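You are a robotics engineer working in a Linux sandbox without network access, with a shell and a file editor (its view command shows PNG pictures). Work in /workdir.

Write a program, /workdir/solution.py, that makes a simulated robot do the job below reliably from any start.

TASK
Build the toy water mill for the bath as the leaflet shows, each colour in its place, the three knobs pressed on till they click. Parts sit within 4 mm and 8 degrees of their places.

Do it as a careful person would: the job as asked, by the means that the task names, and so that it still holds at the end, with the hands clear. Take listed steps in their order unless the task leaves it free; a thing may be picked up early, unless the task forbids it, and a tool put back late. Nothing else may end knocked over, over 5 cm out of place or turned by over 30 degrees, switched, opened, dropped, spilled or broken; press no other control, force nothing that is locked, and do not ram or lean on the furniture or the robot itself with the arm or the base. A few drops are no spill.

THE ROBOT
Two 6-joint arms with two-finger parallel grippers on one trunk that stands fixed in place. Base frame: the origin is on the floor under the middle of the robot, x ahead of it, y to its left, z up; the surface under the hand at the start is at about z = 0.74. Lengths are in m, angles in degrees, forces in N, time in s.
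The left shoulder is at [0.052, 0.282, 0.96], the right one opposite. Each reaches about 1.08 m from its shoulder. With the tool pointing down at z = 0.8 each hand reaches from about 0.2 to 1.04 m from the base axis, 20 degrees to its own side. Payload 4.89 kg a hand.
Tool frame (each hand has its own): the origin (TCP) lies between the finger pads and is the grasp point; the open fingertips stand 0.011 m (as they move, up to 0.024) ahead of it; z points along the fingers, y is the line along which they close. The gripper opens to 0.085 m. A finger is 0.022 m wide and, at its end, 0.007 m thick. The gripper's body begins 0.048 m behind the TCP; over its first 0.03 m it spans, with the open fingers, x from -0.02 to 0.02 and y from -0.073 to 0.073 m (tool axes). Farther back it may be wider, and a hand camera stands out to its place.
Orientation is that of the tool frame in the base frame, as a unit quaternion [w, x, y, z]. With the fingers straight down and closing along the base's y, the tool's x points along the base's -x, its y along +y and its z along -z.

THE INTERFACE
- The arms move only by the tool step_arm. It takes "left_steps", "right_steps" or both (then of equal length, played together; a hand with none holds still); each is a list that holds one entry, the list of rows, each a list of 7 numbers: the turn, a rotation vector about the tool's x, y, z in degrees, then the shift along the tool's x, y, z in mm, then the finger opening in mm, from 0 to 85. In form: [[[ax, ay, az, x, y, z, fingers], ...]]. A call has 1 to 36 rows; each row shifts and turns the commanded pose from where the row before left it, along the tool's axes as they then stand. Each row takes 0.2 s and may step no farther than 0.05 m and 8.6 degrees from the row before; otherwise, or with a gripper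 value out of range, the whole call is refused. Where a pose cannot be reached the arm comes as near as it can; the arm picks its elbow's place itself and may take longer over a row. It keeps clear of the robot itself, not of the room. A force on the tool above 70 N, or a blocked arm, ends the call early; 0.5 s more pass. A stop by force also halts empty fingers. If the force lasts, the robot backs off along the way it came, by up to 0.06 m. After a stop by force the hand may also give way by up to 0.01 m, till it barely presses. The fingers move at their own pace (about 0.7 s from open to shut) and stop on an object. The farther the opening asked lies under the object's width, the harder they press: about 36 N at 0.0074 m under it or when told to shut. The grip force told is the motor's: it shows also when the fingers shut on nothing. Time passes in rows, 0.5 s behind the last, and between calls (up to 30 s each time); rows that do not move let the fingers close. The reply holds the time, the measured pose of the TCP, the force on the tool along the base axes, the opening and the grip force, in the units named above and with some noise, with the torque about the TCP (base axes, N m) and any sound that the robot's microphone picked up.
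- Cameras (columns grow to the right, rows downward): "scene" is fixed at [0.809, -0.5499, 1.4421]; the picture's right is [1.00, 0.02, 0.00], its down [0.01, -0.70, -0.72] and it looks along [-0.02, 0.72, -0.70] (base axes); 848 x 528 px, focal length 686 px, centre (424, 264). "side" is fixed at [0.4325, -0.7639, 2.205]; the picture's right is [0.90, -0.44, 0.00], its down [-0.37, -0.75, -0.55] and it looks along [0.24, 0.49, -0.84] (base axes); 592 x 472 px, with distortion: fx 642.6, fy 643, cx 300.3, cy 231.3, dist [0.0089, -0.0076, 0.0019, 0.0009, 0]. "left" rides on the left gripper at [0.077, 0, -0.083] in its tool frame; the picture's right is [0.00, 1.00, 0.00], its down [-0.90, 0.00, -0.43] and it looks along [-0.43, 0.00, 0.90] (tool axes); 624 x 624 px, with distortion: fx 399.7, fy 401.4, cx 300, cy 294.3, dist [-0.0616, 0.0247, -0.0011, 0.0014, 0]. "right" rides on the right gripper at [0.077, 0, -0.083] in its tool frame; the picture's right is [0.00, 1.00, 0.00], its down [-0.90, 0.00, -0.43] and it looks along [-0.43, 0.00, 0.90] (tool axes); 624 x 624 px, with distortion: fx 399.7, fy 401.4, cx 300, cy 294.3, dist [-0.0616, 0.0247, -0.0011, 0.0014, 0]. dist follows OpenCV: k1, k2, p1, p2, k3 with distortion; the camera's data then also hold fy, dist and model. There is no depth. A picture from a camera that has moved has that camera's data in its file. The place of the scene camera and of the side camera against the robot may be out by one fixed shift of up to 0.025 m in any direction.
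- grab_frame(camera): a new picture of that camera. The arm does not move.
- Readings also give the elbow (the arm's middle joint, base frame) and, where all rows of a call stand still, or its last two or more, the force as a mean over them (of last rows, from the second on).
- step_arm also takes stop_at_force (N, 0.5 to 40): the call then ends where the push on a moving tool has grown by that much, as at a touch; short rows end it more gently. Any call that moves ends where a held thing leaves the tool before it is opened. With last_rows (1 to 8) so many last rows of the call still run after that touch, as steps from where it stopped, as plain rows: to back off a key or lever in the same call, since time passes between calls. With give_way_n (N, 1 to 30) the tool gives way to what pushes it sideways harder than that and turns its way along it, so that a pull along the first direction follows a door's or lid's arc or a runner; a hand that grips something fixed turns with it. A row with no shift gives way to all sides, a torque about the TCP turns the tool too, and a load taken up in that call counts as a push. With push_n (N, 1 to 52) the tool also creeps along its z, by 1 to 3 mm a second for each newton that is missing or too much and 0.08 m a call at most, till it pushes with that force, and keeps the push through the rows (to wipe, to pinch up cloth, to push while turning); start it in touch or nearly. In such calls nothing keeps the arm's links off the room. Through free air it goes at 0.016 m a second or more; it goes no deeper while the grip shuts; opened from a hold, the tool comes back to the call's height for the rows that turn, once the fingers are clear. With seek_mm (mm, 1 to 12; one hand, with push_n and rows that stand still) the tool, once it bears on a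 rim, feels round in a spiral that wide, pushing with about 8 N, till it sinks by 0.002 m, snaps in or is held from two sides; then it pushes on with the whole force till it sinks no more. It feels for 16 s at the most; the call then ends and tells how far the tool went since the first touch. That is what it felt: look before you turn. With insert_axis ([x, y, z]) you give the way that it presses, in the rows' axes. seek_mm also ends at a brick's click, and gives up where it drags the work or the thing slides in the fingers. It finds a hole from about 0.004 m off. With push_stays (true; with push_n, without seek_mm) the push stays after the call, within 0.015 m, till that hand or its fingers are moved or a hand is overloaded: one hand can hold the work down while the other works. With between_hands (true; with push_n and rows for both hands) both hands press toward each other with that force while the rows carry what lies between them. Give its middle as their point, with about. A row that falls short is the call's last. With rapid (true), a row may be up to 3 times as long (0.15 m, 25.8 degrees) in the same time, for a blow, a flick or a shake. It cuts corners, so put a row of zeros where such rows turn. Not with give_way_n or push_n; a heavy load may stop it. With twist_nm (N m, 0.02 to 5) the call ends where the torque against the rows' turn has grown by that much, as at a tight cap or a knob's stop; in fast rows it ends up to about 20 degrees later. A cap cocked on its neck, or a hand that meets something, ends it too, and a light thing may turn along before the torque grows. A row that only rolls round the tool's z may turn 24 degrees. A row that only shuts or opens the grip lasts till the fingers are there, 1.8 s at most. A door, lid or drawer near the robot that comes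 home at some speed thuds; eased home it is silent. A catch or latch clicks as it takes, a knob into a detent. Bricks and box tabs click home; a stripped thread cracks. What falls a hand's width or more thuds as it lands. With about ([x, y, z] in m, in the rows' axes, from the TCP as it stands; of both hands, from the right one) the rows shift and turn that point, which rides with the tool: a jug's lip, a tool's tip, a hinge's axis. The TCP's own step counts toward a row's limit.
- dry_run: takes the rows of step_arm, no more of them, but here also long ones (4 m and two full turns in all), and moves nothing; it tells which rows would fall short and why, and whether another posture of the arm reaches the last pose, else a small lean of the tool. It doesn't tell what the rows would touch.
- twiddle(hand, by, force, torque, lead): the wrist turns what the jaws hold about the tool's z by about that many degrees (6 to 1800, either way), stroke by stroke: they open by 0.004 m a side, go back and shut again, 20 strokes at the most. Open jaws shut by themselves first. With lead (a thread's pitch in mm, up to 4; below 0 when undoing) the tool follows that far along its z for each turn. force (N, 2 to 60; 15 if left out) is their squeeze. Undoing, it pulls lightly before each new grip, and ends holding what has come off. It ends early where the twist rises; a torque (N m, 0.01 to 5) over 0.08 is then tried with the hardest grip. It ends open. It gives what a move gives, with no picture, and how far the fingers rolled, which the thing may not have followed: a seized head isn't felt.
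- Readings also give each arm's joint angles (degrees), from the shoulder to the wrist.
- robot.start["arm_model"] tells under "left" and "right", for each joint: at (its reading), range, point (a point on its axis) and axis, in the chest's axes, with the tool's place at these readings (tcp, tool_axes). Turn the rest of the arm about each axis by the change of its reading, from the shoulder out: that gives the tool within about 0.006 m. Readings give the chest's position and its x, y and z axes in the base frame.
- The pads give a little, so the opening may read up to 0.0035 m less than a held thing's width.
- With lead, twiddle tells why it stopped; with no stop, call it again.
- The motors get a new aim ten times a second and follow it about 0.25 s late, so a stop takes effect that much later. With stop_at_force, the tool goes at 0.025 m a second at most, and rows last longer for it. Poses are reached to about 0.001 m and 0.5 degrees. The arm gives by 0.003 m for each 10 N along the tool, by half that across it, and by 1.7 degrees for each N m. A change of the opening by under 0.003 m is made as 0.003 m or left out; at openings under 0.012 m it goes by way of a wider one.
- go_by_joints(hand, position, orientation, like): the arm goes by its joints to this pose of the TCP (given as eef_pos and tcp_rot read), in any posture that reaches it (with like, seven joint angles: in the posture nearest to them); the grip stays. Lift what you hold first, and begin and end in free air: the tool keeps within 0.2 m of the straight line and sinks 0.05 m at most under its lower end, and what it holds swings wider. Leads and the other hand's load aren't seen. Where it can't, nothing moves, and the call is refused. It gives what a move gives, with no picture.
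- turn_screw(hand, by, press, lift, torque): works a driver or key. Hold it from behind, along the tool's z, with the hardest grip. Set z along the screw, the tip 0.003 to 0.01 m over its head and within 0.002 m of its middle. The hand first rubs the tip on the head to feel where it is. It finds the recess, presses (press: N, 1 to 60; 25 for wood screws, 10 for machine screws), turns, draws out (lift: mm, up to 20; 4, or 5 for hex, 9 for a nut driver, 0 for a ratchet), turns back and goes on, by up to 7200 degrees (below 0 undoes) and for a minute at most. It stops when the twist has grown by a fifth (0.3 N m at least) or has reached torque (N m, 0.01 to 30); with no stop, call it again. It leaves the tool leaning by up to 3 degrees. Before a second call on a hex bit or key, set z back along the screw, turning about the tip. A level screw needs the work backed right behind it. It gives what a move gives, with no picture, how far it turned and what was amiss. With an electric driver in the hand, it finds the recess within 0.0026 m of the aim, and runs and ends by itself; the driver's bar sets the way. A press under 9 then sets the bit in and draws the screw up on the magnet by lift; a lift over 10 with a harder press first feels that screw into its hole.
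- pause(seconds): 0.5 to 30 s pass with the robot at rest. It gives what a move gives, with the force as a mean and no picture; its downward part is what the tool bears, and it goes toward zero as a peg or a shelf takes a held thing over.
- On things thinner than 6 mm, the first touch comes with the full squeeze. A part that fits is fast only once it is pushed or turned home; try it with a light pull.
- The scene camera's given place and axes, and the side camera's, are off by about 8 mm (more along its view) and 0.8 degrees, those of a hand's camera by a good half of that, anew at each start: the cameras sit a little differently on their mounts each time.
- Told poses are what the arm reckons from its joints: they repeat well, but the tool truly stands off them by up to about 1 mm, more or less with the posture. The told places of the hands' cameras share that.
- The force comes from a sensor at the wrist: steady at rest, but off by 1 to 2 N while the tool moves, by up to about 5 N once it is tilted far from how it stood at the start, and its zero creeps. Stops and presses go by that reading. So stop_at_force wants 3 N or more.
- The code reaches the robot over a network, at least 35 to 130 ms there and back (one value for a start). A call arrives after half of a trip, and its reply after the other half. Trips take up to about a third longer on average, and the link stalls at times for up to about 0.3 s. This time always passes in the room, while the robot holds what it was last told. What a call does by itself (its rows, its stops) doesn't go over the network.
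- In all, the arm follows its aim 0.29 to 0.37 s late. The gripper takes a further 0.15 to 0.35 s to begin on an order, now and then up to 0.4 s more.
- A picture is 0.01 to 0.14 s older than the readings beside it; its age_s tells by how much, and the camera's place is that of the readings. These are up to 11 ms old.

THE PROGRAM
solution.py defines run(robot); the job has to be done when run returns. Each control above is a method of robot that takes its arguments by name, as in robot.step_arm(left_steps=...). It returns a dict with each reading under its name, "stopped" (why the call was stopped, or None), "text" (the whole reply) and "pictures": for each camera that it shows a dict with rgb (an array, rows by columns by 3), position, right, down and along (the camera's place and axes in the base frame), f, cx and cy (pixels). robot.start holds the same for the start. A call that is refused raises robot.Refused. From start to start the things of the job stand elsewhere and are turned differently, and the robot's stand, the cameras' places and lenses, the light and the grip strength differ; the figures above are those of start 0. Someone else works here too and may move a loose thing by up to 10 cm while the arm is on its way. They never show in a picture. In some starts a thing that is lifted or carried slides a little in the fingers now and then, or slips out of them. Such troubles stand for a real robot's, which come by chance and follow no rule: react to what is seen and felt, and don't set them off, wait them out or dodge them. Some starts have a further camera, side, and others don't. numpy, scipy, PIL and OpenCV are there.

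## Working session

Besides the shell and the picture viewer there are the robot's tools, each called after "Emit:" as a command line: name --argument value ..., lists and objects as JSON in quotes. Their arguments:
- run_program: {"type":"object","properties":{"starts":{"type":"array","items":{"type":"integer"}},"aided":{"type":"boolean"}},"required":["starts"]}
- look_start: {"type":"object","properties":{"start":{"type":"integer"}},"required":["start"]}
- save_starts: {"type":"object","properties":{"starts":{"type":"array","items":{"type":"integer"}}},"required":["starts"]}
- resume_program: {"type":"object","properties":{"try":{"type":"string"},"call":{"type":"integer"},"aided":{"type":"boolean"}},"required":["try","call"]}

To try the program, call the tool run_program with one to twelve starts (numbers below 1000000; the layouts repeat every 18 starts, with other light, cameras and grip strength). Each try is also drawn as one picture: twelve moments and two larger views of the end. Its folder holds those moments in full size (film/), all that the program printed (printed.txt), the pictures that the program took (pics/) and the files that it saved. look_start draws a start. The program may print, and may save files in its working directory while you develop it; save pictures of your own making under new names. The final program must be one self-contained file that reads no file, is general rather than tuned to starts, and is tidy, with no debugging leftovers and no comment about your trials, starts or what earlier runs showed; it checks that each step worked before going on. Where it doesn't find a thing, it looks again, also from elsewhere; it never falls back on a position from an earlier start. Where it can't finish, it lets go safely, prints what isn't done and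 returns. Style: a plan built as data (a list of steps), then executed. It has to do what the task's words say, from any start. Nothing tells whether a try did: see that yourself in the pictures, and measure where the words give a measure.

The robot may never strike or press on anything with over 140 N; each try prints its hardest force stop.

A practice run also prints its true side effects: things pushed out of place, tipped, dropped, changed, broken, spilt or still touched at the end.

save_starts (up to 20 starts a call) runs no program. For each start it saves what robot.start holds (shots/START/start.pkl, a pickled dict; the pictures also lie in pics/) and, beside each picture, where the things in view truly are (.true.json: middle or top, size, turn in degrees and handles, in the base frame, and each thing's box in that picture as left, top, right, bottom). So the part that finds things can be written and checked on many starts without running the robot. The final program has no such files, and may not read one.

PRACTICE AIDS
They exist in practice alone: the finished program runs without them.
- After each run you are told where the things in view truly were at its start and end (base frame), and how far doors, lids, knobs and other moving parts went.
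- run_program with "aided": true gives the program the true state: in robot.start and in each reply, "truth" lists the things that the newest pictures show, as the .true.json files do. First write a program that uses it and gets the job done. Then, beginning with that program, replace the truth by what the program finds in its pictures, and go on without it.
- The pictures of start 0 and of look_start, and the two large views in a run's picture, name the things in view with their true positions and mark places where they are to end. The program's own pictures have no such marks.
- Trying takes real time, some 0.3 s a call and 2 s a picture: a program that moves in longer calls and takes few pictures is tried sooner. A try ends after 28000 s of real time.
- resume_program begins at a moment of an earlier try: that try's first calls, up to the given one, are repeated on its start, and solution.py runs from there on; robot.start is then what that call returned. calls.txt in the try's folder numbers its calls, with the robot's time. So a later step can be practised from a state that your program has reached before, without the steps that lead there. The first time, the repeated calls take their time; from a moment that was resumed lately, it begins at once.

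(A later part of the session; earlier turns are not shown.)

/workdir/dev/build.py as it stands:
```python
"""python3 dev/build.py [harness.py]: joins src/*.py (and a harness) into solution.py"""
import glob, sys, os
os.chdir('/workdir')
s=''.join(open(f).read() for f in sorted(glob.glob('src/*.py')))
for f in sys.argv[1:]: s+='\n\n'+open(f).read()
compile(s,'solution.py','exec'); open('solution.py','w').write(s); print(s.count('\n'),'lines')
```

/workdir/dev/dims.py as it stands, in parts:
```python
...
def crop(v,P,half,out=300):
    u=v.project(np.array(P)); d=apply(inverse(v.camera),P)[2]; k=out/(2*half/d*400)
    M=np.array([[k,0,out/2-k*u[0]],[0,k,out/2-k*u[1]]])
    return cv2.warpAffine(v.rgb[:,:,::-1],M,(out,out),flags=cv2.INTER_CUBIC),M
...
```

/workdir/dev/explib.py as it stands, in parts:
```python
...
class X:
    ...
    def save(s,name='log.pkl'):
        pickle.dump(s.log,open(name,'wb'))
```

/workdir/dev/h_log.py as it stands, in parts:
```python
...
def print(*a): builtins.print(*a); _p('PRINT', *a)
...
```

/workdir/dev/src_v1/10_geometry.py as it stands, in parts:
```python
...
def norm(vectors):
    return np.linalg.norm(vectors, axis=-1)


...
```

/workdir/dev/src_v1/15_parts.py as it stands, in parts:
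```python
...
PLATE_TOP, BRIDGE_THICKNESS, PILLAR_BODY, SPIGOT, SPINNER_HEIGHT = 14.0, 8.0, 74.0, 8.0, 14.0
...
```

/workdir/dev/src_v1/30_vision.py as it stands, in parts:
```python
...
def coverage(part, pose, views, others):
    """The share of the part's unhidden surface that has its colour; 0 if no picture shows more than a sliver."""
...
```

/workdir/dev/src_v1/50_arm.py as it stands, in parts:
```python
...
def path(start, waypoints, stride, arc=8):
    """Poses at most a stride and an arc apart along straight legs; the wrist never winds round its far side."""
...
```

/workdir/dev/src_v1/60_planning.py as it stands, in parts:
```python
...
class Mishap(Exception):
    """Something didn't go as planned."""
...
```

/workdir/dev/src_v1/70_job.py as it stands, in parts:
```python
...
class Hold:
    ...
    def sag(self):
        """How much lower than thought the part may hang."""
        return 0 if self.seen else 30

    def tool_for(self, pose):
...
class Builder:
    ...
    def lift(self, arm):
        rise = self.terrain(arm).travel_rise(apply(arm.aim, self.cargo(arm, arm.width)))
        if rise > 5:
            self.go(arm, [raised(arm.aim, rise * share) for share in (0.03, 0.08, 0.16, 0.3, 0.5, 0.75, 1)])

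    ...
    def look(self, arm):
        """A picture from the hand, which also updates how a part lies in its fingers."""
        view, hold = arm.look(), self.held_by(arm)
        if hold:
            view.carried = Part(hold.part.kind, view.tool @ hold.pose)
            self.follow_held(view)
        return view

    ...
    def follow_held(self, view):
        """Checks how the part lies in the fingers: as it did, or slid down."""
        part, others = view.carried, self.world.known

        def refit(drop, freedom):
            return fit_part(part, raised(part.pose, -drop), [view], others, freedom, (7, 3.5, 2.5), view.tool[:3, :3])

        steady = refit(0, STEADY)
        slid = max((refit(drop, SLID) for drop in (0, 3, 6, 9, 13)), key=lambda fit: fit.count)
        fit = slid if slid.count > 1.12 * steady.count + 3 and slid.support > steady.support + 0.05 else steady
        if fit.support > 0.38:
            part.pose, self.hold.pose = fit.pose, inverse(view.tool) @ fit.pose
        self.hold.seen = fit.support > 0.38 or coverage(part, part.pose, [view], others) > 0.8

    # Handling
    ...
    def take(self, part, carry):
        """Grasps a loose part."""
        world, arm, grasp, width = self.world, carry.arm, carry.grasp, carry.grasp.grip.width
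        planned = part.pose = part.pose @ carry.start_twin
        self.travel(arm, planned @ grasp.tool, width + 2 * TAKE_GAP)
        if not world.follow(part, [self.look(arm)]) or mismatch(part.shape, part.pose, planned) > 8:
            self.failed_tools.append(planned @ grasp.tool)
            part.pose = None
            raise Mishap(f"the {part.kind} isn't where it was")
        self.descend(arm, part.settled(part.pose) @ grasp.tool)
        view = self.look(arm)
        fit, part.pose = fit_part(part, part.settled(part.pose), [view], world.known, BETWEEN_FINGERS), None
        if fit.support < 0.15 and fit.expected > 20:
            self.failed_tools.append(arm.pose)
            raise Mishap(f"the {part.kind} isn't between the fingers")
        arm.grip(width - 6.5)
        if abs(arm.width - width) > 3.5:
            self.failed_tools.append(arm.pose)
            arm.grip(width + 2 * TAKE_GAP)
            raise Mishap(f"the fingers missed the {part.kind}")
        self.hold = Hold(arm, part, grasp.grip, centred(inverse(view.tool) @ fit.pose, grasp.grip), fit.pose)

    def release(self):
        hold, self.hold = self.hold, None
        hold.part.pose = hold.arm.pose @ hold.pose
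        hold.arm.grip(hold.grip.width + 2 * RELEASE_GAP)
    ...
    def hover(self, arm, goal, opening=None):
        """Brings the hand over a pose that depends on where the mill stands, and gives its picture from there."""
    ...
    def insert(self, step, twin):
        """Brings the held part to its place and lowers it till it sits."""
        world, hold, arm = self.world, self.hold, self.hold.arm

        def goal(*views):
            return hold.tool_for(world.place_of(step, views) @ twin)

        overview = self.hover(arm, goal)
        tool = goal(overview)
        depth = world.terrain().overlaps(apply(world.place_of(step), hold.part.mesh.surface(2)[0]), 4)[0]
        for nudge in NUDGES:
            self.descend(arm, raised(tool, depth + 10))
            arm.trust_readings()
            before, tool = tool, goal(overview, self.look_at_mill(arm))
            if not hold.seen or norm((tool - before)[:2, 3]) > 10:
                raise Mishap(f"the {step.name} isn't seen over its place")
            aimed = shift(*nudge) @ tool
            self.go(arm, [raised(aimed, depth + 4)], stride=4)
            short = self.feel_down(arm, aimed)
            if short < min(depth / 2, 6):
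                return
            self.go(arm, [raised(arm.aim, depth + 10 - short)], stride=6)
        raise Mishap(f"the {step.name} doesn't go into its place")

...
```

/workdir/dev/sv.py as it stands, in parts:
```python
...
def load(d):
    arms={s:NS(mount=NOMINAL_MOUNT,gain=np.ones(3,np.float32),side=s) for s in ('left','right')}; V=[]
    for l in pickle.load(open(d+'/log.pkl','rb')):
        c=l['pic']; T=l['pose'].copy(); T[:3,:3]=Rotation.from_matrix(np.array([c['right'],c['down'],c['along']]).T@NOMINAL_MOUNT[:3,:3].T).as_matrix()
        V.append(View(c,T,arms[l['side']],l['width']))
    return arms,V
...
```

```bash
cd /workdir/dev; export OMP_NUM_THREADS=1 OPENBLAS_NUM_THREADS=1; (timeout 560 python3 hd1.py 0 & timeout 560 python3 hd1.py 1; wait); cat > hd2.py <<'E'
import pickle,glob,numpy as np
np.set_printoptions(precision=1,suppress=True)
R=[r for f in sorted(glob.glob('held/s0*.pkl')) for r in pickle.load(open(f,'rb'))]; print(len(R))
sup=lambda f:f[0]/max(f[1],1)
def pick(r,n):
    st=r['steady']; sl=max(r['drops'][:n],key=lambda f:f[0])
    f=sl if sl[0]>1.12*st[0]+3 and sup(sl)>sup(st)+.05 else st
    return f,(f[2] if sup(f)>.38 else r['mid']),sup(f)>.38 or r['cov']>.8
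for r in R:
    a,ma,sa=pick(r,5); b,mb,sb=pick(r,7); t=r['truth'] and np.array(r['truth']['centre'])*1000
    ea,eb=((t-m) if r['truth'] else np.zeros(3) for m in (ma,mb))
    if not sa or not sb or np.linalg.norm(ma-mb)>1.5 or np.linalg.norm(eb)>3.5:
        print(r['run'],r['pic'],'n',r['n'],r['kind'],'st',r['steady'][:2],'old',a[:2],sa,ea,'new',b[:2],sb,eb,'cov %.2f'%r['cov'],'moved',mb-r['mid'],r['truth'] and r['truth']['tilt'])
E
python3 hd2.py
```

```text
0Traceback (most recent call last):
  File "/workdir/dev/hd1.py", line 31, in <module>
    pickle.dump([scores(e) for e in pickle.load(open(f,'rb'))],open(f.replace('held/','held/s'),'wb'))
                 ~~~~~~^^^
  File "/workdir/dev/hd1.py", line 21, in scores
    r=dict(steady=refit(0,0,STEADY),drops=[refit(d,0,SLID) for d in DROPS],turns=[refit(d,a,(3,.3,3,.5,8,.5)) for d,a in TURNS],mid=part.middle,t=time.time()-t)
                  ~~~~~^^^^^^^^^^^^
  File "/workdir/dev/hd1.py", line 19, in refit
    f=fit_part(part,pose,[v],others,freedom,(7,3.5,2.5),v.tool[:3,:3]); d=step_between(inverse(v.tool)@part.pose,inverse(v.tool)@f.pose)
  File "/workdir/dev/../src/30_vision.py", line 225, in fit_part
    pull, gaps, clearness = measure_edges(view, part.colour, reach, points, out, backdrops)
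                            ~~~~~~~~~~~~~^^^^^^^^^^^^^^^^^^^^^^^^^^^^^^^^^^^^^^^^^^^^^^^^^^
  File "/workdir/dev/../src/30_vision.py", line 184, in measure_edges
    return np.einsum("ni,nij->nj", normals, rate), *view.find_edges(pixels, normals, colour, backdrops, reach)
                                                    ~~~~~~~~~~~~~~~^^^^^^^^^^^^^^^^^^^^^^^^^^^^^^^^^^^^^^^^^^^
  File "/workdir/dev/../src/30_vision.py", line 135, in find_edges
    shares[1, backdrops == backdrop] -= sample(self.colour(backdrop), lines[backdrops == backdrop])
                                               ~~~~~~~~~~~^^^^^^^^^^
  File "/workdir/dev/../src/30_vision.py", line 113, in colour
    share = ramp(self.paleness(), 0.06, 0.14) * ramp(saturation, 0.36, 0.28) * ramp(value, 0.2, 0.35)
                 ~~~~~~~~~~~~~^^
  File "/workdir/dev/../src/30_vision.py", line 99, in paleness
    paleness = np.float32(np.interp(shades[..., 1], *self.arm.table_warmth) - warmth(shades))
                          ~~~~~~~~~^^^^^^^^^^^^^^^^^^^^^^^^^^^^^^^^^^^^^^^^
    return interp_func(x, xp, fp, left, right)
TypeError: only length-1 arrays can be converted to Python scalars
Traceback (most recent call last):
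  File "/workdir/dev/hd1.py", line 31, in <module>
    pickle.dump([scores(e) for e in pickle.load(open(f,'rb'))],open(f.replace('held/','held/s'),'wb'))
                 ~~~~~~^^^
  File "/workdir/dev/hd1.py", line 21, in scores
    r=dict(steady=refit(0,0,STEADY),drops=[refit(d,0,SLID) for d in DROPS],turns=[refit(d,a,(3,.3,3,.5,8,.5)) for d,a in TURNS],mid=part.middle,t=time.time()-t)
                  ~~~~~^^^^^^^^^^^^
  File "/workdir/dev/hd1.py", line 19, in refit
    f=fit_part(part,pose,[v],others,freedom,(7,3.5,2.5),v.tool[:3,:3]); d=step_between(inverse(v.tool)@part.pose,inverse(v.tool)@f.pose)
  File "/workdir/dev/../src/30_vision.py", line 225, in fit_part
    pull, gaps, clearness = measure_edges(view, part.colour, reach, points, out, backdrops)
                            ~~~~~~~~~~~~~^^^^^^^^^^^^^^^^^^^^^^^^^^^^^^^^^^^^^^^^^^^^^^^^^^
  File "/workdir/dev/../src/30_vision.py", line 184, in measure_edges
    return np.einsum("ni,nij->nj", normals, rate), *view.find_edges(pixels, normals, colour, backdrops, reach)
                                                    ~~~~~~~~~~~~~~~^^^^^^^^^^^^^^^^^^^^^^^^^^^^^^^^^^^^^^^^^^^
  File "/workdir/dev/../src/30_vision.py", line 135, in find_edges
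    shares[1, backdrops == backdrop] -= sample(self.colour(backdrop), lines[backdrops == backdrop])
                                               ~~~~~~~~~~~^^^^^^^^^^
  File "/workdir/dev/../src/30_vision.py", line 113, in colour
    share = ramp(self.paleness(), 0.06, 0.14) * ramp(saturation, 0.36, 0.28) * ramp(value, 0.2, 0.35)
                 ~~~~~~~~~~~~~^^
  File "/workdir/dev/../src/30_vision.py", line 99, in paleness
    paleness = np.float32(np.interp(shades[..., 1], *self.arm.table_warmth) - warmth(shades))
                          ~~~~~~~~~^^^^^^^^^^^^^^^^^^^^^^^^^^^^^^^^^^^^^^^^
TypeError: only length-1 arrays can be converted to Python scalars
```

```bash
cd /workdir/dev; rm held/013_*.pkl; export OMP_NUM_THREADS=1 OPENBLAS_NUM_THREADS=1; (timeout 560 python3 hd1.py 0 2>&1 | tail -3 & timeout 560 python3 hd1.py 1 2>&1 | tail -3; wait); python3 hd2.py
```

```text
1176
017_start42 182 n 1 white knob st (0, 0) old (4, 10) True [0. 0. 0.] new (7, 34) False [0. 0. 0.] cov 0.51 moved [0. 0. 0.] None
017_start42 183 n 2 white knob st (0, 0) old (0, 0) False [0. 0. 0.] new (0, 0) False [0. 0. 0.] cov 0.49 moved [0. 0. 0.] None
017_start42 209 n 1 large funnel st (5, 100) old (5, 100) False [0. 0. 0.] new (5, 100) False [0. 0. 0.] cov 0.65 moved [0. 0. 0.] None
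017_start42 210 n 2 large funnel st (6, 102) old (10, 86) False [0. 0. 0.] new (10, 86) False [0. 0. 0.] cov 0.63 moved [0. 0. 0.] None
019_start44 37 n 2 orange pillar st (26, 112) old (83, 113) True [0. 0. 0.] new (99, 117) True [0. 0. 0.] cov 0.61 moved [  1.5   3.1 -18. ] None
019_start44 38 n 3 orange pillar st (32, 102) old (66, 113) True [0. 0. 0.] new (90, 113) True [0. 0. 0.] cov 0.51 moved [  0.9   3.5 -18.4] None
019_start54 83 n 1 white knob st (0, 0) old (0, 0) False [0. 0. 0.] new (0, 0) False [0. 0. 0.] cov 0.71 moved [0. 0. 0.] None
021_start30 135 n 1 white knob st (9, 38) old (9, 38) False [0. 0. 0.] new (9, 38) False [0. 0. 0.] cov 0.17 moved [0. 0. 0.] None
```

```bash
cd /workdir; python3 - <<'E'
import sys; sys.path.insert(0,'/workdir/dev'); from ed import *
sub('70_job',[
('''        """How much lower than thought the part may hang."""
        return 0 if self.seen else 30
''','''        """How much lower than thought the part may hang; a pillar can slide far and still be held."""
        return 10 * (self.part.mesh.high[2] > PILLAR_BODY) if self.seen else 30
'''),
('''for drop in (0, 3, 6, 9, 13)), key''','''for drop in (0, 3, 6, 9, 13, 18, 24)), key'''),
('''        self.hold.seen = fit.support > 0.38 or coverage(part, part.pose, [view], others) > 0.8
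''','''        enough_colour = 0.8 if steady.expected >= 15 else 0.6
        self.hold.seen = fit.support > 0.38 or coverage(part, part.pose, [view], others) > enough_colour
'''),
('''        """Grasps a loose part."""''','''        """Grasps a loose part, lifts it, and sees how it hangs."""'''),
('''grasp.grip), fit.pose)

    def release''','''grasp.grip), fit.pose)
        self.lift(arm)
        self.look(arm)

    def release'''),
('''        overview = self.hover(arm, goal)
        tool = goal(overview)
''','''        overview = self.hover(arm, goal)
        if not hold.seen:
            raise Mishap(f"the {step.name} doesn't hang as it was gripped")
        tool = goal(overview)
'''),
])
E
python3 dev/build.py dev/h_log.py; echo "026_start82 194" > dev/resume.txt; diff dev/src_v1/70_job.py src/70_job.py | grep -c '^[<>]'
```

```text
2241 lines
15
```

Emit:
resume_program --try "025_start82" --call 194 --aided true

```text
start 82: the program ran to its end; ended at 835 s after 175 calls; force stops 0; side effects: none; picture: runs/029_start82/film.png
truly, at the start (base frame, m): water mill base middle [0.864, 0.155, 0.768], turned -91.0 degrees; orange mill pillar middle [0.865, 0.354, 0.789], turned -54.0 degrees; green mill pillar middle [0.928, -0.034, 0.786], turned -90.0 degrees; orange mill pillar middle [0.921, 0.376, 0.789], turned -95.0 degrees; green mill pillar middle [0.839, -0.017, 0.786], turned -112.0 degrees; purple mill pillar middle [0.998, 0.33, 0.794], turned -63.0 degrees; red paddle wheel middle [0.802, 0.463, 0.766], turned -108.0 degrees; yellow paddle wheel middle [0.662, 0.357, 0.766], turned -106.0 degrees; pink paddle wheel middle [0.891, -0.12, 0.766], turned -89.0 degrees; long mill bridge middle [0.652, 0.164, 0.765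], turned -91.0 degrees; short mill bridge middle [0.689, -0.086, 0.744], turned -89.0 degrees; mill spinner middle [0.772, -0.045, 0.747], turned -92.0 degrees; small mill funnel middle [0.77, -0.116, 0.758], turned -86.0 degrees; large mill funnel middle [0.755, 0.349, 0.762], turned -96.0 degrees; mill sieve middle [0.694, 0.445, 0.753], turned -88.0 degrees; toy buoy middle [0.739, 0.05, 0.763], turned -105.0 degrees
truly, at the end (base frame, m): water mill base middle [0.864, 0.155, 0.768], turned -92.0 degrees; orange mill pillar middle [0.867, 0.255, 0.803], turned 3.0 degrees; green mill pillar middle [0.864, 0.156, 0.882], turned -140.0 degrees; orange mill pillar middle [0.864, 0.155, 0.803], turned 175.0 degrees; green mill pillar middle [0.867, 0.255, 0.882], turned 154.0 degrees; purple mill pillar middle [0.862, 0.056, 0.808], turned -110.0 degrees; red paddle wheel middle [0.865, 0.205, 0.788], turned -92.0 degrees; yellow paddle wheel middle [0.862, 0.106, 0.788], turned -92.0 degrees; pink paddle wheel middle [0.864, 0.204, 0.87], turned -92.0 degrees; long mill bridge middle [0.864, 0.155, 0.853], turned -92.0 degrees; short mill bridge middle [0.866, 0.205, 0.914], turned -91.0 degrees; mill spinner middle [0.861, 0.055, 0.843], turned 179.0 degrees; small mill funnel middle [0.862, 0.104, 0.846], turned -120.0 degrees; large mill funnel middle [0.865, 0.205, 0.932], turned -155.0 degrees; mill sieve middle [0.865, 0.205, 0.957], turned -103.0 degrees; toy buoy middle [0.818, 0.068, 0.778], turned -94.0 degrees
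Trouble: the green pillar slipped out of the fingers
The water mill is built.
real 456
```

```bash
cd /workdir; grep -v "^    fit" runs/029_start82/out.txt | cut -c1-170 | head -30; grep -E "held|SLID" runs/029_start82/out.txt | cut -c1-150
```

```text
PERFORM left green pillar call 194 real 0
TAKE green pillar left cost 1.8 w 22 bite 16 15/31>15/73 real 4
  #195 t457 l n9  [859.   56.1 915.2] F [-0.23, 0.29, -0.07] w 0.0  g-p [0.6 0.5 0.5]
  #196 t460 l n11  [837.  -19.6 883.2] F [0.04, 0.37, 0.63] w 34.0  g-p [0.1 0.6 0.2]
  #197 LOOK left pic 0
  #198 t464 l n6 6 [837.1 -18.8 808.1] F [0.0, 0.41, 0.83] w 34.0  g-p [ 0.2  0.3 -0.1]
  #199 LOOK left pic 1
  #200 t466 l n1  [837.1 -18.8 808.2] F [0.07, 0.41, 0.95] w 22.1 
  #201 t468 l n9  [837.3 -18.8 840.5] F [0.26, 0.41, 0.24] w 12.7 stopped in row 9 (left hand): the held thing left the tool; the commanded pose is now the measured one g
PRINT Trouble: the green pillar slipped out of the fingers
SURVEY  real 18
  #202 t471 l n9  [837.  -18.8 884.7] F [0.19, 0.01, 0.4] w 15.1  g-p [ 0.3  0.3 -0.2]
  #203 t474 l n14  [709.6 170.5 988.7] F [-0.37, -0.2, 0.23] w 85.2  g-p [ 0.4 -0.5  1.3]
  #204 LOOK left pic 2
    OFF green pillar 90 [0.839, -0.018, 0.786] 0 -119.0
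  #205 t477 l n8  [ 809.6  190.2 1020.4] F [0.03, 0.67, -0.1] w 45.1  g-p [ 0.4 -0.2 -0.4]
  #206 LOOK left pic 3
  #207 t480 l n11  [ 810.1  390.3 1019.7] F [0.35, 0.36, 0.25] w 85.2  g-p [-0.1 -0.3  0.3]
  #208 LOOK left pic 4
  #209 t482 l n8  [699.6 429.7 990.4] F [-0.36, -0.03, 0.36] w 45.1  g-p [ 0.4  0.3 -0.4]
  #210 LOOK left pic 5
  #211 t485 l n11  [ 520.7  500.2 1040.8] F [-0.47, 0.4, 0.36] w 45.1  g-p [-0.7 -0.2 -0.8]
  #212 t490 r n20  [ 700.7 -131.   991.3] F [0.07, 0.67, -0.59] w 84.8  g-p [-0.7  1.  -1.3]
  #213 LOOK right pic 6
  #214 t492 r n7  [ 810.1 -150.5 1020.5] F [-0.14, 0.03, -0.07] w 44.9  g-p [-0.1  0.5 -0.5]
  #215 LOOK right pic 7
  #216 t495 r n10  [ 801.   -30.8 1020.2] F [-0.61, -0.43, -0.48] w 84.8  g-p [-1.   0.8 -0.2]
  #217 LOOK right pic 8
    check red wheel True v7 72/83 cov 0.70 off [-1.42 -0.91  0.56] true-est [ 0.71  0.72 -0.56] tilt 9 yaw -92.0
    check yellow wheel True v7 55/59 cov 0.88 off [-1.51 -0.06  0.49] true-est [ 0.2   0.84 -0.55] tilt 9 yaw -92.0
  #201 t468 l n9  [837.3 -18.8 840.5] F [0.26, 0.41, 0.24] w 12.7 stopped in row 9 (left hand): the held thing left the tool; the commanded pose is no
    held green pillar 82/92 d [-0.03  0.04 -0.17  0.28 -0.18 -0.03] true-est [-0.28 -0.08 -0.24] tilt 0 yaw -118.0
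    held green pillar 84/91 d [-0.05 -0.14 -0.13 -0.13  0.17  0.1 ] true-est [-0.21  0.41  0.1 ] tilt 0 yaw 155.0
    held green pillar 82/91 d [-0.03 -0.09 -0.02 -0.12  0.01  0.08] true-est [0.34 0.81 0.82] tilt 0 yaw 155.0
    held green pillar 79/93 d [ 0.59 -0.17 -1.25 -0.35 -0.71 -0.02] true-est [-0.42  0.45  1.68] tilt 0 yaw -90.0
    held green pillar 62/81 d [ 0.02 -0.14 -0.47 -0.32 -0.08 -0.02] true-est [0.07 1.21 1.73] tilt 1 yaw -139.0
    held green pillar 53/71 d [ 0.02 -0.16 -0.06 -0.13  0.01  0.  ] true-est [-0.36  1.67  1.3 ] tilt 1 yaw -139.0
    held short bridge 210/228 d [-0.02 -0.25  0.05  0.17  0.06  0.32] true-est [-0.14  1.28  0.3 ] tilt 0 yaw -89.0
    held short bridge 175/185 d [ 0.05  0.16 -0.34 -0.19 -0.05  0.08] true-est [-0.13  0.74  0.23] tilt 0 yaw -91.0
    held short bridge 175/186 d [ 0.    0.19  0.28  0.02 -0.05 -0.01] true-est [0.37 0.54 0.35] tilt 0 yaw -91.0
    held white knob 27/35 d [-0.18  0.06  0.11 -0.02  0.06 -0.  ] 
    held white knob 20/35 d [-0.18  0.01  0.15 -0.02  0.05 -0.01] 
    held white knob 21/35 d [-0.13 -0.01  0.16  0.01  0.03 -0.  ] 
    held white knob 30/36 d [-0.23  0.02  0.19  0.03  0.03 -0.02] 
    held white knob 16/17 d [-0.22 -0.05 -0.01 -0.02  0.13  0.  ] 
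    held white knob 15/17 d [-0.1  -0.03  0.07 -0.01  0.12  0.  ] 
    held large funnel 89/105 d [ 0.11  0.04 -0.14 -0.1  -0.31  0.05] true-est [ 0.02  0.26 -0.4 ] tilt 0 yaw -96.0
    held large funnel 78/99 d [-0.06 -0.03 -0.05  0.16 -0.16 -0.01] true-est [-0.16  0.53 -0.05] tilt 0 yaw -155.0
    held large funnel 77/103 d [-0.01  0.04  0.01  0.08  0.08  0.  ] true-est [-0.25  0.6  -0.36] tilt 0 yaw -155.0
    held sieve 38/47 d [-0.11 -0.13  0.23  0.23  0.12 -0.03] true-est [-0.58  0.73 -0.24] tilt 0 yaw -88.0
    held sieve 31/31 d [-0.24  0.02  0.07  0.08  0.06 -0.02] true-est [-0.34 -0.12 -0.52] tilt 0 yaw -103.0
    held sieve 33/34 d [-0.09 -0.03  0.14  0.01  0.03 -0.01] true-est [-0.24  0.21 -0.35] tilt 0 yaw -103.0
```

```bash
cd /workdir; python3 dev/build.py; cp dev/final_candidate.py dev/final_v1.py; cp solution.py dev/final_candidate.py; diff dev/final_v1.py solution.py; awk 'length>120' solution.py | wc -l
```

```text
2150 lines
1687,1688c1687,1688
<         """How much lower than thought the part may hang."""
<         return 0 if self.seen else 30
---
>         """How much lower than thought the part may hang; a pillar can slide far and still be held."""
>         return 10 * (self.part.mesh.high[2] > PILLAR_BODY) if self.seen else 30
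1888c1888
<         slid = max((refit(drop, SLID) for drop in (0, 3, 6, 9, 13)), key=lambda fit: fit.count)
---
>         slid = max((refit(drop, SLID) for drop in (0, 3, 6, 9, 13, 18, 24)), key=lambda fit: fit.count)
1892c1892,1893
<         self.hold.seen = fit.support > 0.38 or coverage(part, part.pose, [view], others) > 0.8
---
>         enough_colour = 0.8 if steady.expected >= 15 else 0.6
>         self.hold.seen = fit.support > 0.38 or coverage(part, part.pose, [view], others) > enough_colour
1901c1902
<         """Grasps a loose part."""
---
>         """Grasps a loose part, lifts it, and sees how it hangs."""
1920a1922,1923
>         self.lift(arm)
>         self.look(arm)
1982a1986,1987
>         if not hold.seen:
>             raise Mishap(f"the {step.name} doesn't hang as it was gripped")
0
```

Emit:
run_program --starts '[86,87,88,89,90,91]'

```text
start 86: the program ran to its end; ended at 1173 s after 480 calls; force stops 0; side effects: none; picture: runs/030_start86/film.png
truly, at the start (base frame, m): water mill base middle [0.872, 0.157, 0.768], turned -90.0 degrees; orange mill pillar middle [0.869, 0.376, 0.789], turned -81.0 degrees; green mill pillar middle [0.905, -0.063, 0.786], turned -104.0 degrees; orange mill pillar middle [0.902, 0.328, 0.789], turned -70.0 degrees; green mill pillar middle [0.843, -0.048, 0.786], turned -109.0 degrees; purple mill pillar middle [0.924, 0.424, 0.794], turned -123.0 degrees; red paddle wheel middle [0.845, 0.474, 0.766], turned -99.0 degrees; yellow paddle wheel middle [0.675, 0.342, 0.766], turned -102.0 degrees; pink paddle wheel middle [0.845, -0.177, 0.766], turned -98.0 degrees; long mill bridge middle [0.67, 0.148, 0.765], turned -80.0 degrees; short mill bridge middle [0.652, -0.067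, 0.744], turned -88.0 degrees; mill spinner middle [0.763, -0.032, 0.747], turned -87.0 degrees; small mill funnel middle [0.76, -0.11, 0.758], turned -100.0 degrees; large mill funnel middle [0.761, 0.344, 0.762], turned -95.0 degrees; mill sieve middle [0.709, 0.465, 0.753], turned -85.0 degrees; toy buoy middle [0.749, 0.051, 0.763], turned -89.0 degrees
truly, at the end (base frame, m): water mill base middle [0.872, 0.158, 0.768], turned -90.0 degrees; orange mill pillar middle [0.872, 0.158, 0.803], turned -145.0 degrees; green mill pillar middle [0.872, 0.158, 0.882], turned -133.0 degrees; orange mill pillar middle [0.872, 0.258, 0.803], turned -134.0 degrees; green mill pillar middle [0.873, 0.258, 0.882], turned -137.0 degrees; purple mill pillar middle [0.871, 0.058, 0.808], turned 165.0 degrees; red paddle wheel middle [0.871, 0.208, 0.788], turned -90.0 degrees; yellow paddle wheel middle [0.871, 0.108, 0.788], turned -90.0 degrees; pink paddle wheel middle [0.872, 0.207, 0.87], turned -91.0 degrees; long mill bridge middle [0.872, 0.157, 0.853], turned -91.0 degrees; short mill bridge middle [0.872, 0.208, 0.914], turned -91.0 degrees; mill spinner middle [0.871, 0.057, 0.843], turned -90.0 degrees; small mill funnel middle [0.872, 0.107, 0.846], turned -128.0 degrees; large mill funnel middle [0.872, 0.207, 0.932], turned -151.0 degrees; mill sieve middle [0.872, 0.208, 0.957], turned -97.0 degrees; toy buoy middle [0.827, 0.07, 0.778], turned -92.0 degrees
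Trouble: the short bridge slipped out of the fingers
Trouble: the short bridge couldn't be grasped as it lay
Trouble: the short bridge couldn't be grasped as it lay
The water mill is built.

start 87: the program ran to its end; ended at 748 s after 356 calls; force stops 0; side effects: none; picture: runs/030_start87/film.png
truly, at the start (base frame, m): water mill base middle [0.87, 0.153, 0.768], turned -97.0 degrees; orange mill pillar middle [0.865, 0.327, 0.789], turned -76.0 degrees; green mill pillar middle [0.938, -0.042, 0.786], turned -120.0 degrees; orange mill pillar middle [0.923, 0.354, 0.789], turned -87.0 degrees; green mill pillar middle [0.894, -0.023, 0.786], turned -107.0 degrees; purple mill pillar middle [0.866, 0.394, 0.794], turned -130.0 degrees; red paddle wheel middle [0.822, 0.464, 0.766], turned -98.0 degrees; yellow paddle wheel middle [0.681, 0.315, 0.766], turned -102.0 degrees; pink paddle wheel middle [0.95, -0.108, 0.766], turned -94.0 degrees; long mill bridge middle [0.666, 0.14, 0.765], turned -82.0 degrees; short mill bridge middle [0.696, -0.104, 0.744], turned -95.0 degrees; mill spinner middle [0.795, -0.063, 0.747], turned -93.0 degrees; small mill funnel middle [0.772, -0.139, 0.758], turned -73.0 degrees; large mill funnel middle [0.797, 0.372, 0.762], turned -66.0 degrees; mill sieve middle [0.656, 0.414, 0.753], turned -70.0 degrees; toy buoy middle [0.752, 0.029, 0.763], turned -104.0 degrees
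truly, at the end (base frame, m): water mill base middle [0.87, 0.153, 0.768], turned -97.0 degrees; orange mill pillar middle [0.882, 0.252, 0.803], turned -90.0 degrees; green mill pillar middle [0.87, 0.153, 0.882], turned -175.0 degrees; orange mill pillar middle [0.87, 0.153, 0.803], turned -180.0 degrees; green mill pillar middle [0.882, 0.251, 0.882], turned -40.0 degrees; purple mill pillar middle [0.857, 0.054, 0.808], turned 158.0 degrees; red paddle wheel middle [0.876, 0.202, 0.788], turned -97.0 degrees; yellow paddle wheel middle [0.863, 0.103, 0.788], turned -97.0 degrees; pink paddle wheel middle [0.876, 0.202, 0.87], turned -97.0 degrees; long mill bridge middle [0.87, 0.153, 0.853], turned -97.0 degrees; short mill bridge middle [0.876, 0.202, 0.914], turned -97.0 degrees; mill spinner middle [0.857, 0.054, 0.843], turned -97.0 degrees; small mill funnel middle [0.863, 0.103, 0.846], turned -117.0 degrees; large mill funnel middle [0.876, 0.202, 0.932], turned -19.0 degrees; mill sieve middle [0.875, 0.202, 0.957], turned -96.0 degrees; toy buoy middle [0.815, 0.071, 0.778], turned -147.0 degrees
The water mill is built.

start 88: the program ran to its end; ended at 814 s after 381 calls; force stops 0; side effects: none; picture: runs/030_start88/film.png
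truly, at the start (base frame, m): water mill base middle [0.899, 0.157, 0.768], turned -84.0 degrees; orange mill pillar middle [0.852, 0.341, 0.789], turned -126.0 degrees; green mill pillar middle [0.928, -0.018, 0.786], turned -118.0 degrees; orange mill pillar middle [0.92, 0.332, 0.789], turned -95.0 degrees; green mill pillar middle [0.855, -0.028, 0.786], turned -99.0 degrees; purple mill pillar middle [0.945, 0.383, 0.794], turned -59.0 degrees; red paddle wheel middle [0.807, 0.438, 0.766], turned -78.0 degrees; yellow paddle wheel middle [0.678, 0.336, 0.766], turned -78.0 degrees; pink paddle wheel middle [0.983, -0.158, 0.766], turned -112.0 degrees; long mill bridge middle [0.65, 0.127, 0.765], turned -87.0 degrees; short mill bridge middle [0.67, -0.095, 0.744], turned -89.0 degrees; mill spinner middle [0.758, -0.048, 0.747], turned -89.0 degrees; small mill funnel middle [0.818, -0.126, 0.758], turned -123.0 degrees; large mill funnel middle [0.766, 0.349, 0.762], turned -106.0 degrees; mill sieve middle [0.675, 0.446, 0.753], turned -111.0 degrees; toy buoy middle [0.772, 0.073, 0.763], turned -88.0 degrees
truly, at the end (base frame, m): water mill base middle [0.899, 0.157, 0.768], turned -84.0 degrees; orange mill pillar middle [0.899, 0.157, 0.803], turned 179.0 degrees; green mill pillar middle [0.889, 0.256, 0.882], turned 175.0 degrees; orange mill pillar middle [0.889, 0.256, 0.803], turned -168.0 degrees; green mill pillar middle [0.899, 0.157, 0.882], turned -121.0 degrees; purple mill pillar middle [0.909, 0.057, 0.808], turned -114.0 degrees; red paddle wheel middle [0.893, 0.206, 0.788], turned -84.0 degrees; yellow paddle wheel middle [0.903, 0.107, 0.788], turned -84.0 degrees; pink paddle wheel middle [0.894, 0.206, 0.87], turned -85.0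 degrees; long mill bridge middle [0.899, 0.156, 0.853], turned -85.0 degrees; short mill bridge middle [0.894, 0.207, 0.914], turned -85.0 degrees; mill spinner middle [0.908, 0.056, 0.843], turned -84.0 degrees; small mill funnel middle [0.904, 0.106, 0.846], turned -141.0 degrees; large mill funnel middle [0.894, 0.207, 0.932], turned -159.0 degrees; mill sieve middle [0.893, 0.208, 0.957], turned -143.0 degrees; toy buoy middle [0.863, 0.064, 0.778], turned 8.0 degrees
Trouble: the small funnel isn't between the fingers
The water mill is built.

start 89: the program ran to its end; ended at 727 s after 341 calls; force stops 0; side effects: none; picture: runs/030_start89/film.png
truly, at the start (base frame, m): water mill base middle [0.86, 0.158, 0.768], turned -91.0 degrees; orange mill pillar middle [0.871, 0.33, 0.789], turned -113.0 degrees; green mill pillar middle [0.91, -0.028, 0.786], turned -77.0 degrees; orange mill pillar middle [0.994, 0.353, 0.789], turned -125.0 degrees; green mill pillar middle [0.86, -0.037, 0.786], turned -75.0 degrees; purple mill pillar middle [0.936, 0.401, 0.794], turned -120.0 degrees; red paddle wheel middle [0.822, 0.436, 0.766], turned -88.0 degrees; yellow paddle wheel middle [0.687, 0.35, 0.766], turned -103.0 degrees; pink paddle wheel middle [0.903, -0.12, 0.766], turned -89.0 degrees; long mill bridge middle [0.656, 0.174, 0.765], turned -93.0 degrees; short mill bridge middle [0.694, -0.108, 0.744], turned -87.0 degrees; mill spinner middle [0.74, 0.018, 0.747], turned -98.0 degrees; small mill funnel middle [0.781, -0.137, 0.758], turned -91.0 degrees; large mill funnel middle [0.784, 0.351, 0.762], turned -84.0 degrees; mill sieve middle [0.681, 0.446, 0.753], turned -55.0 degrees; toy buoy middle [0.717, 0.127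, 0.763], turned -86.0 degrees
truly, at the end (base frame, m): water mill base middle [0.86, 0.159, 0.768], turned -91.0 degrees; orange mill pillar middle [0.861, 0.259, 0.803], turned 171.0 degrees; green mill pillar middle [0.861, 0.259, 0.882], turned -104.0 degrees; orange mill pillar middle [0.86, 0.159, 0.803], turned -174.0 degrees; green mill pillar middle [0.86, 0.159, 0.882], turned -78.0 degrees; purple mill pillar middle [0.859, 0.059, 0.808], turned 151.0 degrees; red paddle wheel middle [0.862, 0.209, 0.788], turned -91.0 degrees; yellow paddle wheel middle [0.858, 0.108, 0.788], turned -90.0 degrees; pink paddle wheel middle [0.861, 0.209, 0.87], turned -91.0 degrees; long mill bridge middle [0.86, 0.158, 0.853], turned -91.0 degrees; short mill bridge middle [0.861, 0.209, 0.914], turned -90.0 degrees; mill spinner middle [0.859, 0.058, 0.843], turned -90.0 degrees; small mill funnel middle [0.86, 0.108, 0.846], turned -116.0 degrees; large mill funnel middle [0.861, 0.209, 0.932], turned -130.0 degrees; mill sieve middle [0.86, 0.209, 0.957], turned -79.0 degrees; toy buoy middle [0.815, 0.071, 0.778], turned -83.0 degrees
The water mill is built.

start 90: the program ran to its end; ended at 762 s after 356 calls; force stops 0; side effects: none; picture: runs/030_start90/film.png
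truly, at the start (base frame, m): water mill base middle [0.853, 0.146, 0.768], turned -90.0 degrees; orange mill pillar middle [0.851, 0.35, 0.789], turned -66.0 degrees; green mill pillar middle [0.94, -0.03, 0.786], turned -74.0 degrees; orange mill pillar middle [0.953, 0.3, 0.789], turned -78.0 degrees; green mill pillar middle [0.884, -0.067, 0.786], turned -88.0 degrees; purple mill pillar middle [0.932, 0.388, 0.794], turned -98.0 degrees; red paddle wheel middle [0.799, 0.481, 0.766], turned -112.0 degrees; yellow paddle wheel middle [0.665, 0.347, 0.766], turned -59.0 degrees; pink paddle wheel middle [0.93, -0.156, 0.766], turned -97.0 degrees; long mill bridge middle [0.664, 0.147, 0.765], turned -79.0 degrees; short mill bridge middle [0.675, -0.113, 0.744], turned -89.0 degrees; mill spinner middle [0.752, -0.044, 0.747], turned -77.0 degrees; small mill funnel middle [0.769, -0.127, 0.758], turned -69.0 degrees; large mill funnel middle [0.78, 0.344, 0.762], turned -96.0 degrees; mill sieve middle [0.691, 0.439, 0.753], turned -93.0 degrees; toy buoy middle [0.75, 0.068, 0.763], turned -80.0 degrees
truly, at the end (base frame, m): water mill base middle [0.852, 0.146, 0.768], turned -89.0 degrees; orange mill pillar middle [0.851, 0.246, 0.803], turned -130.0 degrees; green mill pillar middle [0.852, 0.246, 0.882], turned -15.0 degrees; orange mill pillar middle [0.853, 0.146, 0.803], turned -134.0 degrees; green mill pillar middle [0.853, 0.146, 0.882], turned -127.0 degrees; purple mill pillar middle [0.853, 0.046, 0.808], turned -171.0 degrees; red paddle wheel middle [0.851, 0.196, 0.788], turned -89.0 degrees; yellow paddle wheel middle [0.853, 0.096, 0.788], turned -89.0 degrees; pink paddle wheel middle [0.852, 0.196, 0.87], turned -89.0 degrees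; long mill bridge middle [0.853, 0.146, 0.853], turned -89.0 degrees; short mill bridge middle [0.852, 0.196, 0.914], turned -89.0 degrees; mill spinner middle [0.853, 0.046, 0.843], turned -89.0 degrees; small mill funnel middle [0.854, 0.096, 0.846], turned -103.0 degrees; large mill funnel middle [0.852, 0.196, 0.932], turned -157.0 degrees; mill sieve middle [0.852, 0.196, 0.957], turned -111.0 degrees; toy buoy middle [0.809, 0.058, 0.778], turned -56.0 degrees
The water mill is built.

start 91: the program ran to its end; ended at 810 s after 372 calls; force stops 0; side effects: none; picture: runs/030_start91/film.png
truly, at the start (base frame, m): water mill base middle [0.884, 0.16, 0.768], turned -89.0 degrees; orange mill pillar middle [0.873, 0.326, 0.789], turned -97.0 degrees; green mill pillar middle [0.935, -0.021, 0.786], turned -117.0 degrees; orange mill pillar middle [0.99, 0.356, 0.789], turned -73.0 degrees; green mill pillar middle [0.83, -0.038, 0.786], turned -103.0 degrees; purple mill pillar middle [0.888, 0.442, 0.794], turned -60.0 degrees; red paddle wheel middle [0.786, 0.461, 0.766], turned -85.0 degrees; yellow paddle wheel middle [0.653, 0.339, 0.766], turned -100.0 degrees; pink paddle wheel middle [0.917, -0.095, 0.766], turned -108.0 degrees; long mill bridge middle [0.665, 0.158, 0.765], turned -83.0 degrees; short mill bridge middle [0.681, -0.072, 0.744], turned -105.0 degrees; mill spinner middle [0.767, -0.03, 0.747], turned -91.0 degrees; small mill funnel middle [0.824, -0.15, 0.758], turned -73.0 degrees; large mill funnel middle [0.787, 0.352, 0.762], turned -70.0 degrees; mill sieve middle [0.652, 0.439, 0.753], turned -56.0 degrees; toy buoy middle [0.787, 0.053, 0.763], turned -96.0 degrees
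truly, at the end (base frame, m): water mill base middle [0.884, 0.16, 0.768], turned -89.0 degrees; orange mill pillar middle [0.882, 0.26, 0.803], turned -176.0 degrees; green mill pillar middle [0.882, 0.26, 0.882], turned -123.0 degrees; orange mill pillar middle [0.884, 0.161, 0.803], turned -150.0 degrees; green mill pillar middle [0.884, 0.161, 0.882], turned -136.0 degrees; purple mill pillar middle [0.885, 0.061, 0.808], turned -112.0 degrees; red paddle wheel middle [0.883, 0.21, 0.788], turned -89.0 degrees; yellow paddle wheel middle [0.884, 0.111, 0.788], turned -89.0 degrees; pink paddle wheel middle [0.883, 0.211, 0.87], turned -89.0 degrees; long mill bridge middle [0.884, 0.16, 0.853], turned -89.0 degrees; short mill bridge middle [0.883, 0.211, 0.914], turned -89.0 degrees; mill spinner middle [0.885, 0.061, 0.843], turned -89.0 degrees; small mill funnel middle [0.886, 0.11, 0.846], turned -74.0 degrees; large mill funnel middle [0.883, 0.21, 0.932], turned -134.0 degrees; mill sieve middle [0.883, 0.211, 0.957], turned -70.0 degrees; toy buoy middle [0.841, 0.071, 0.778], turned -65.0 degrees
Trouble: the pink wheel slipped out of the fingers
The water mill is built.
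```

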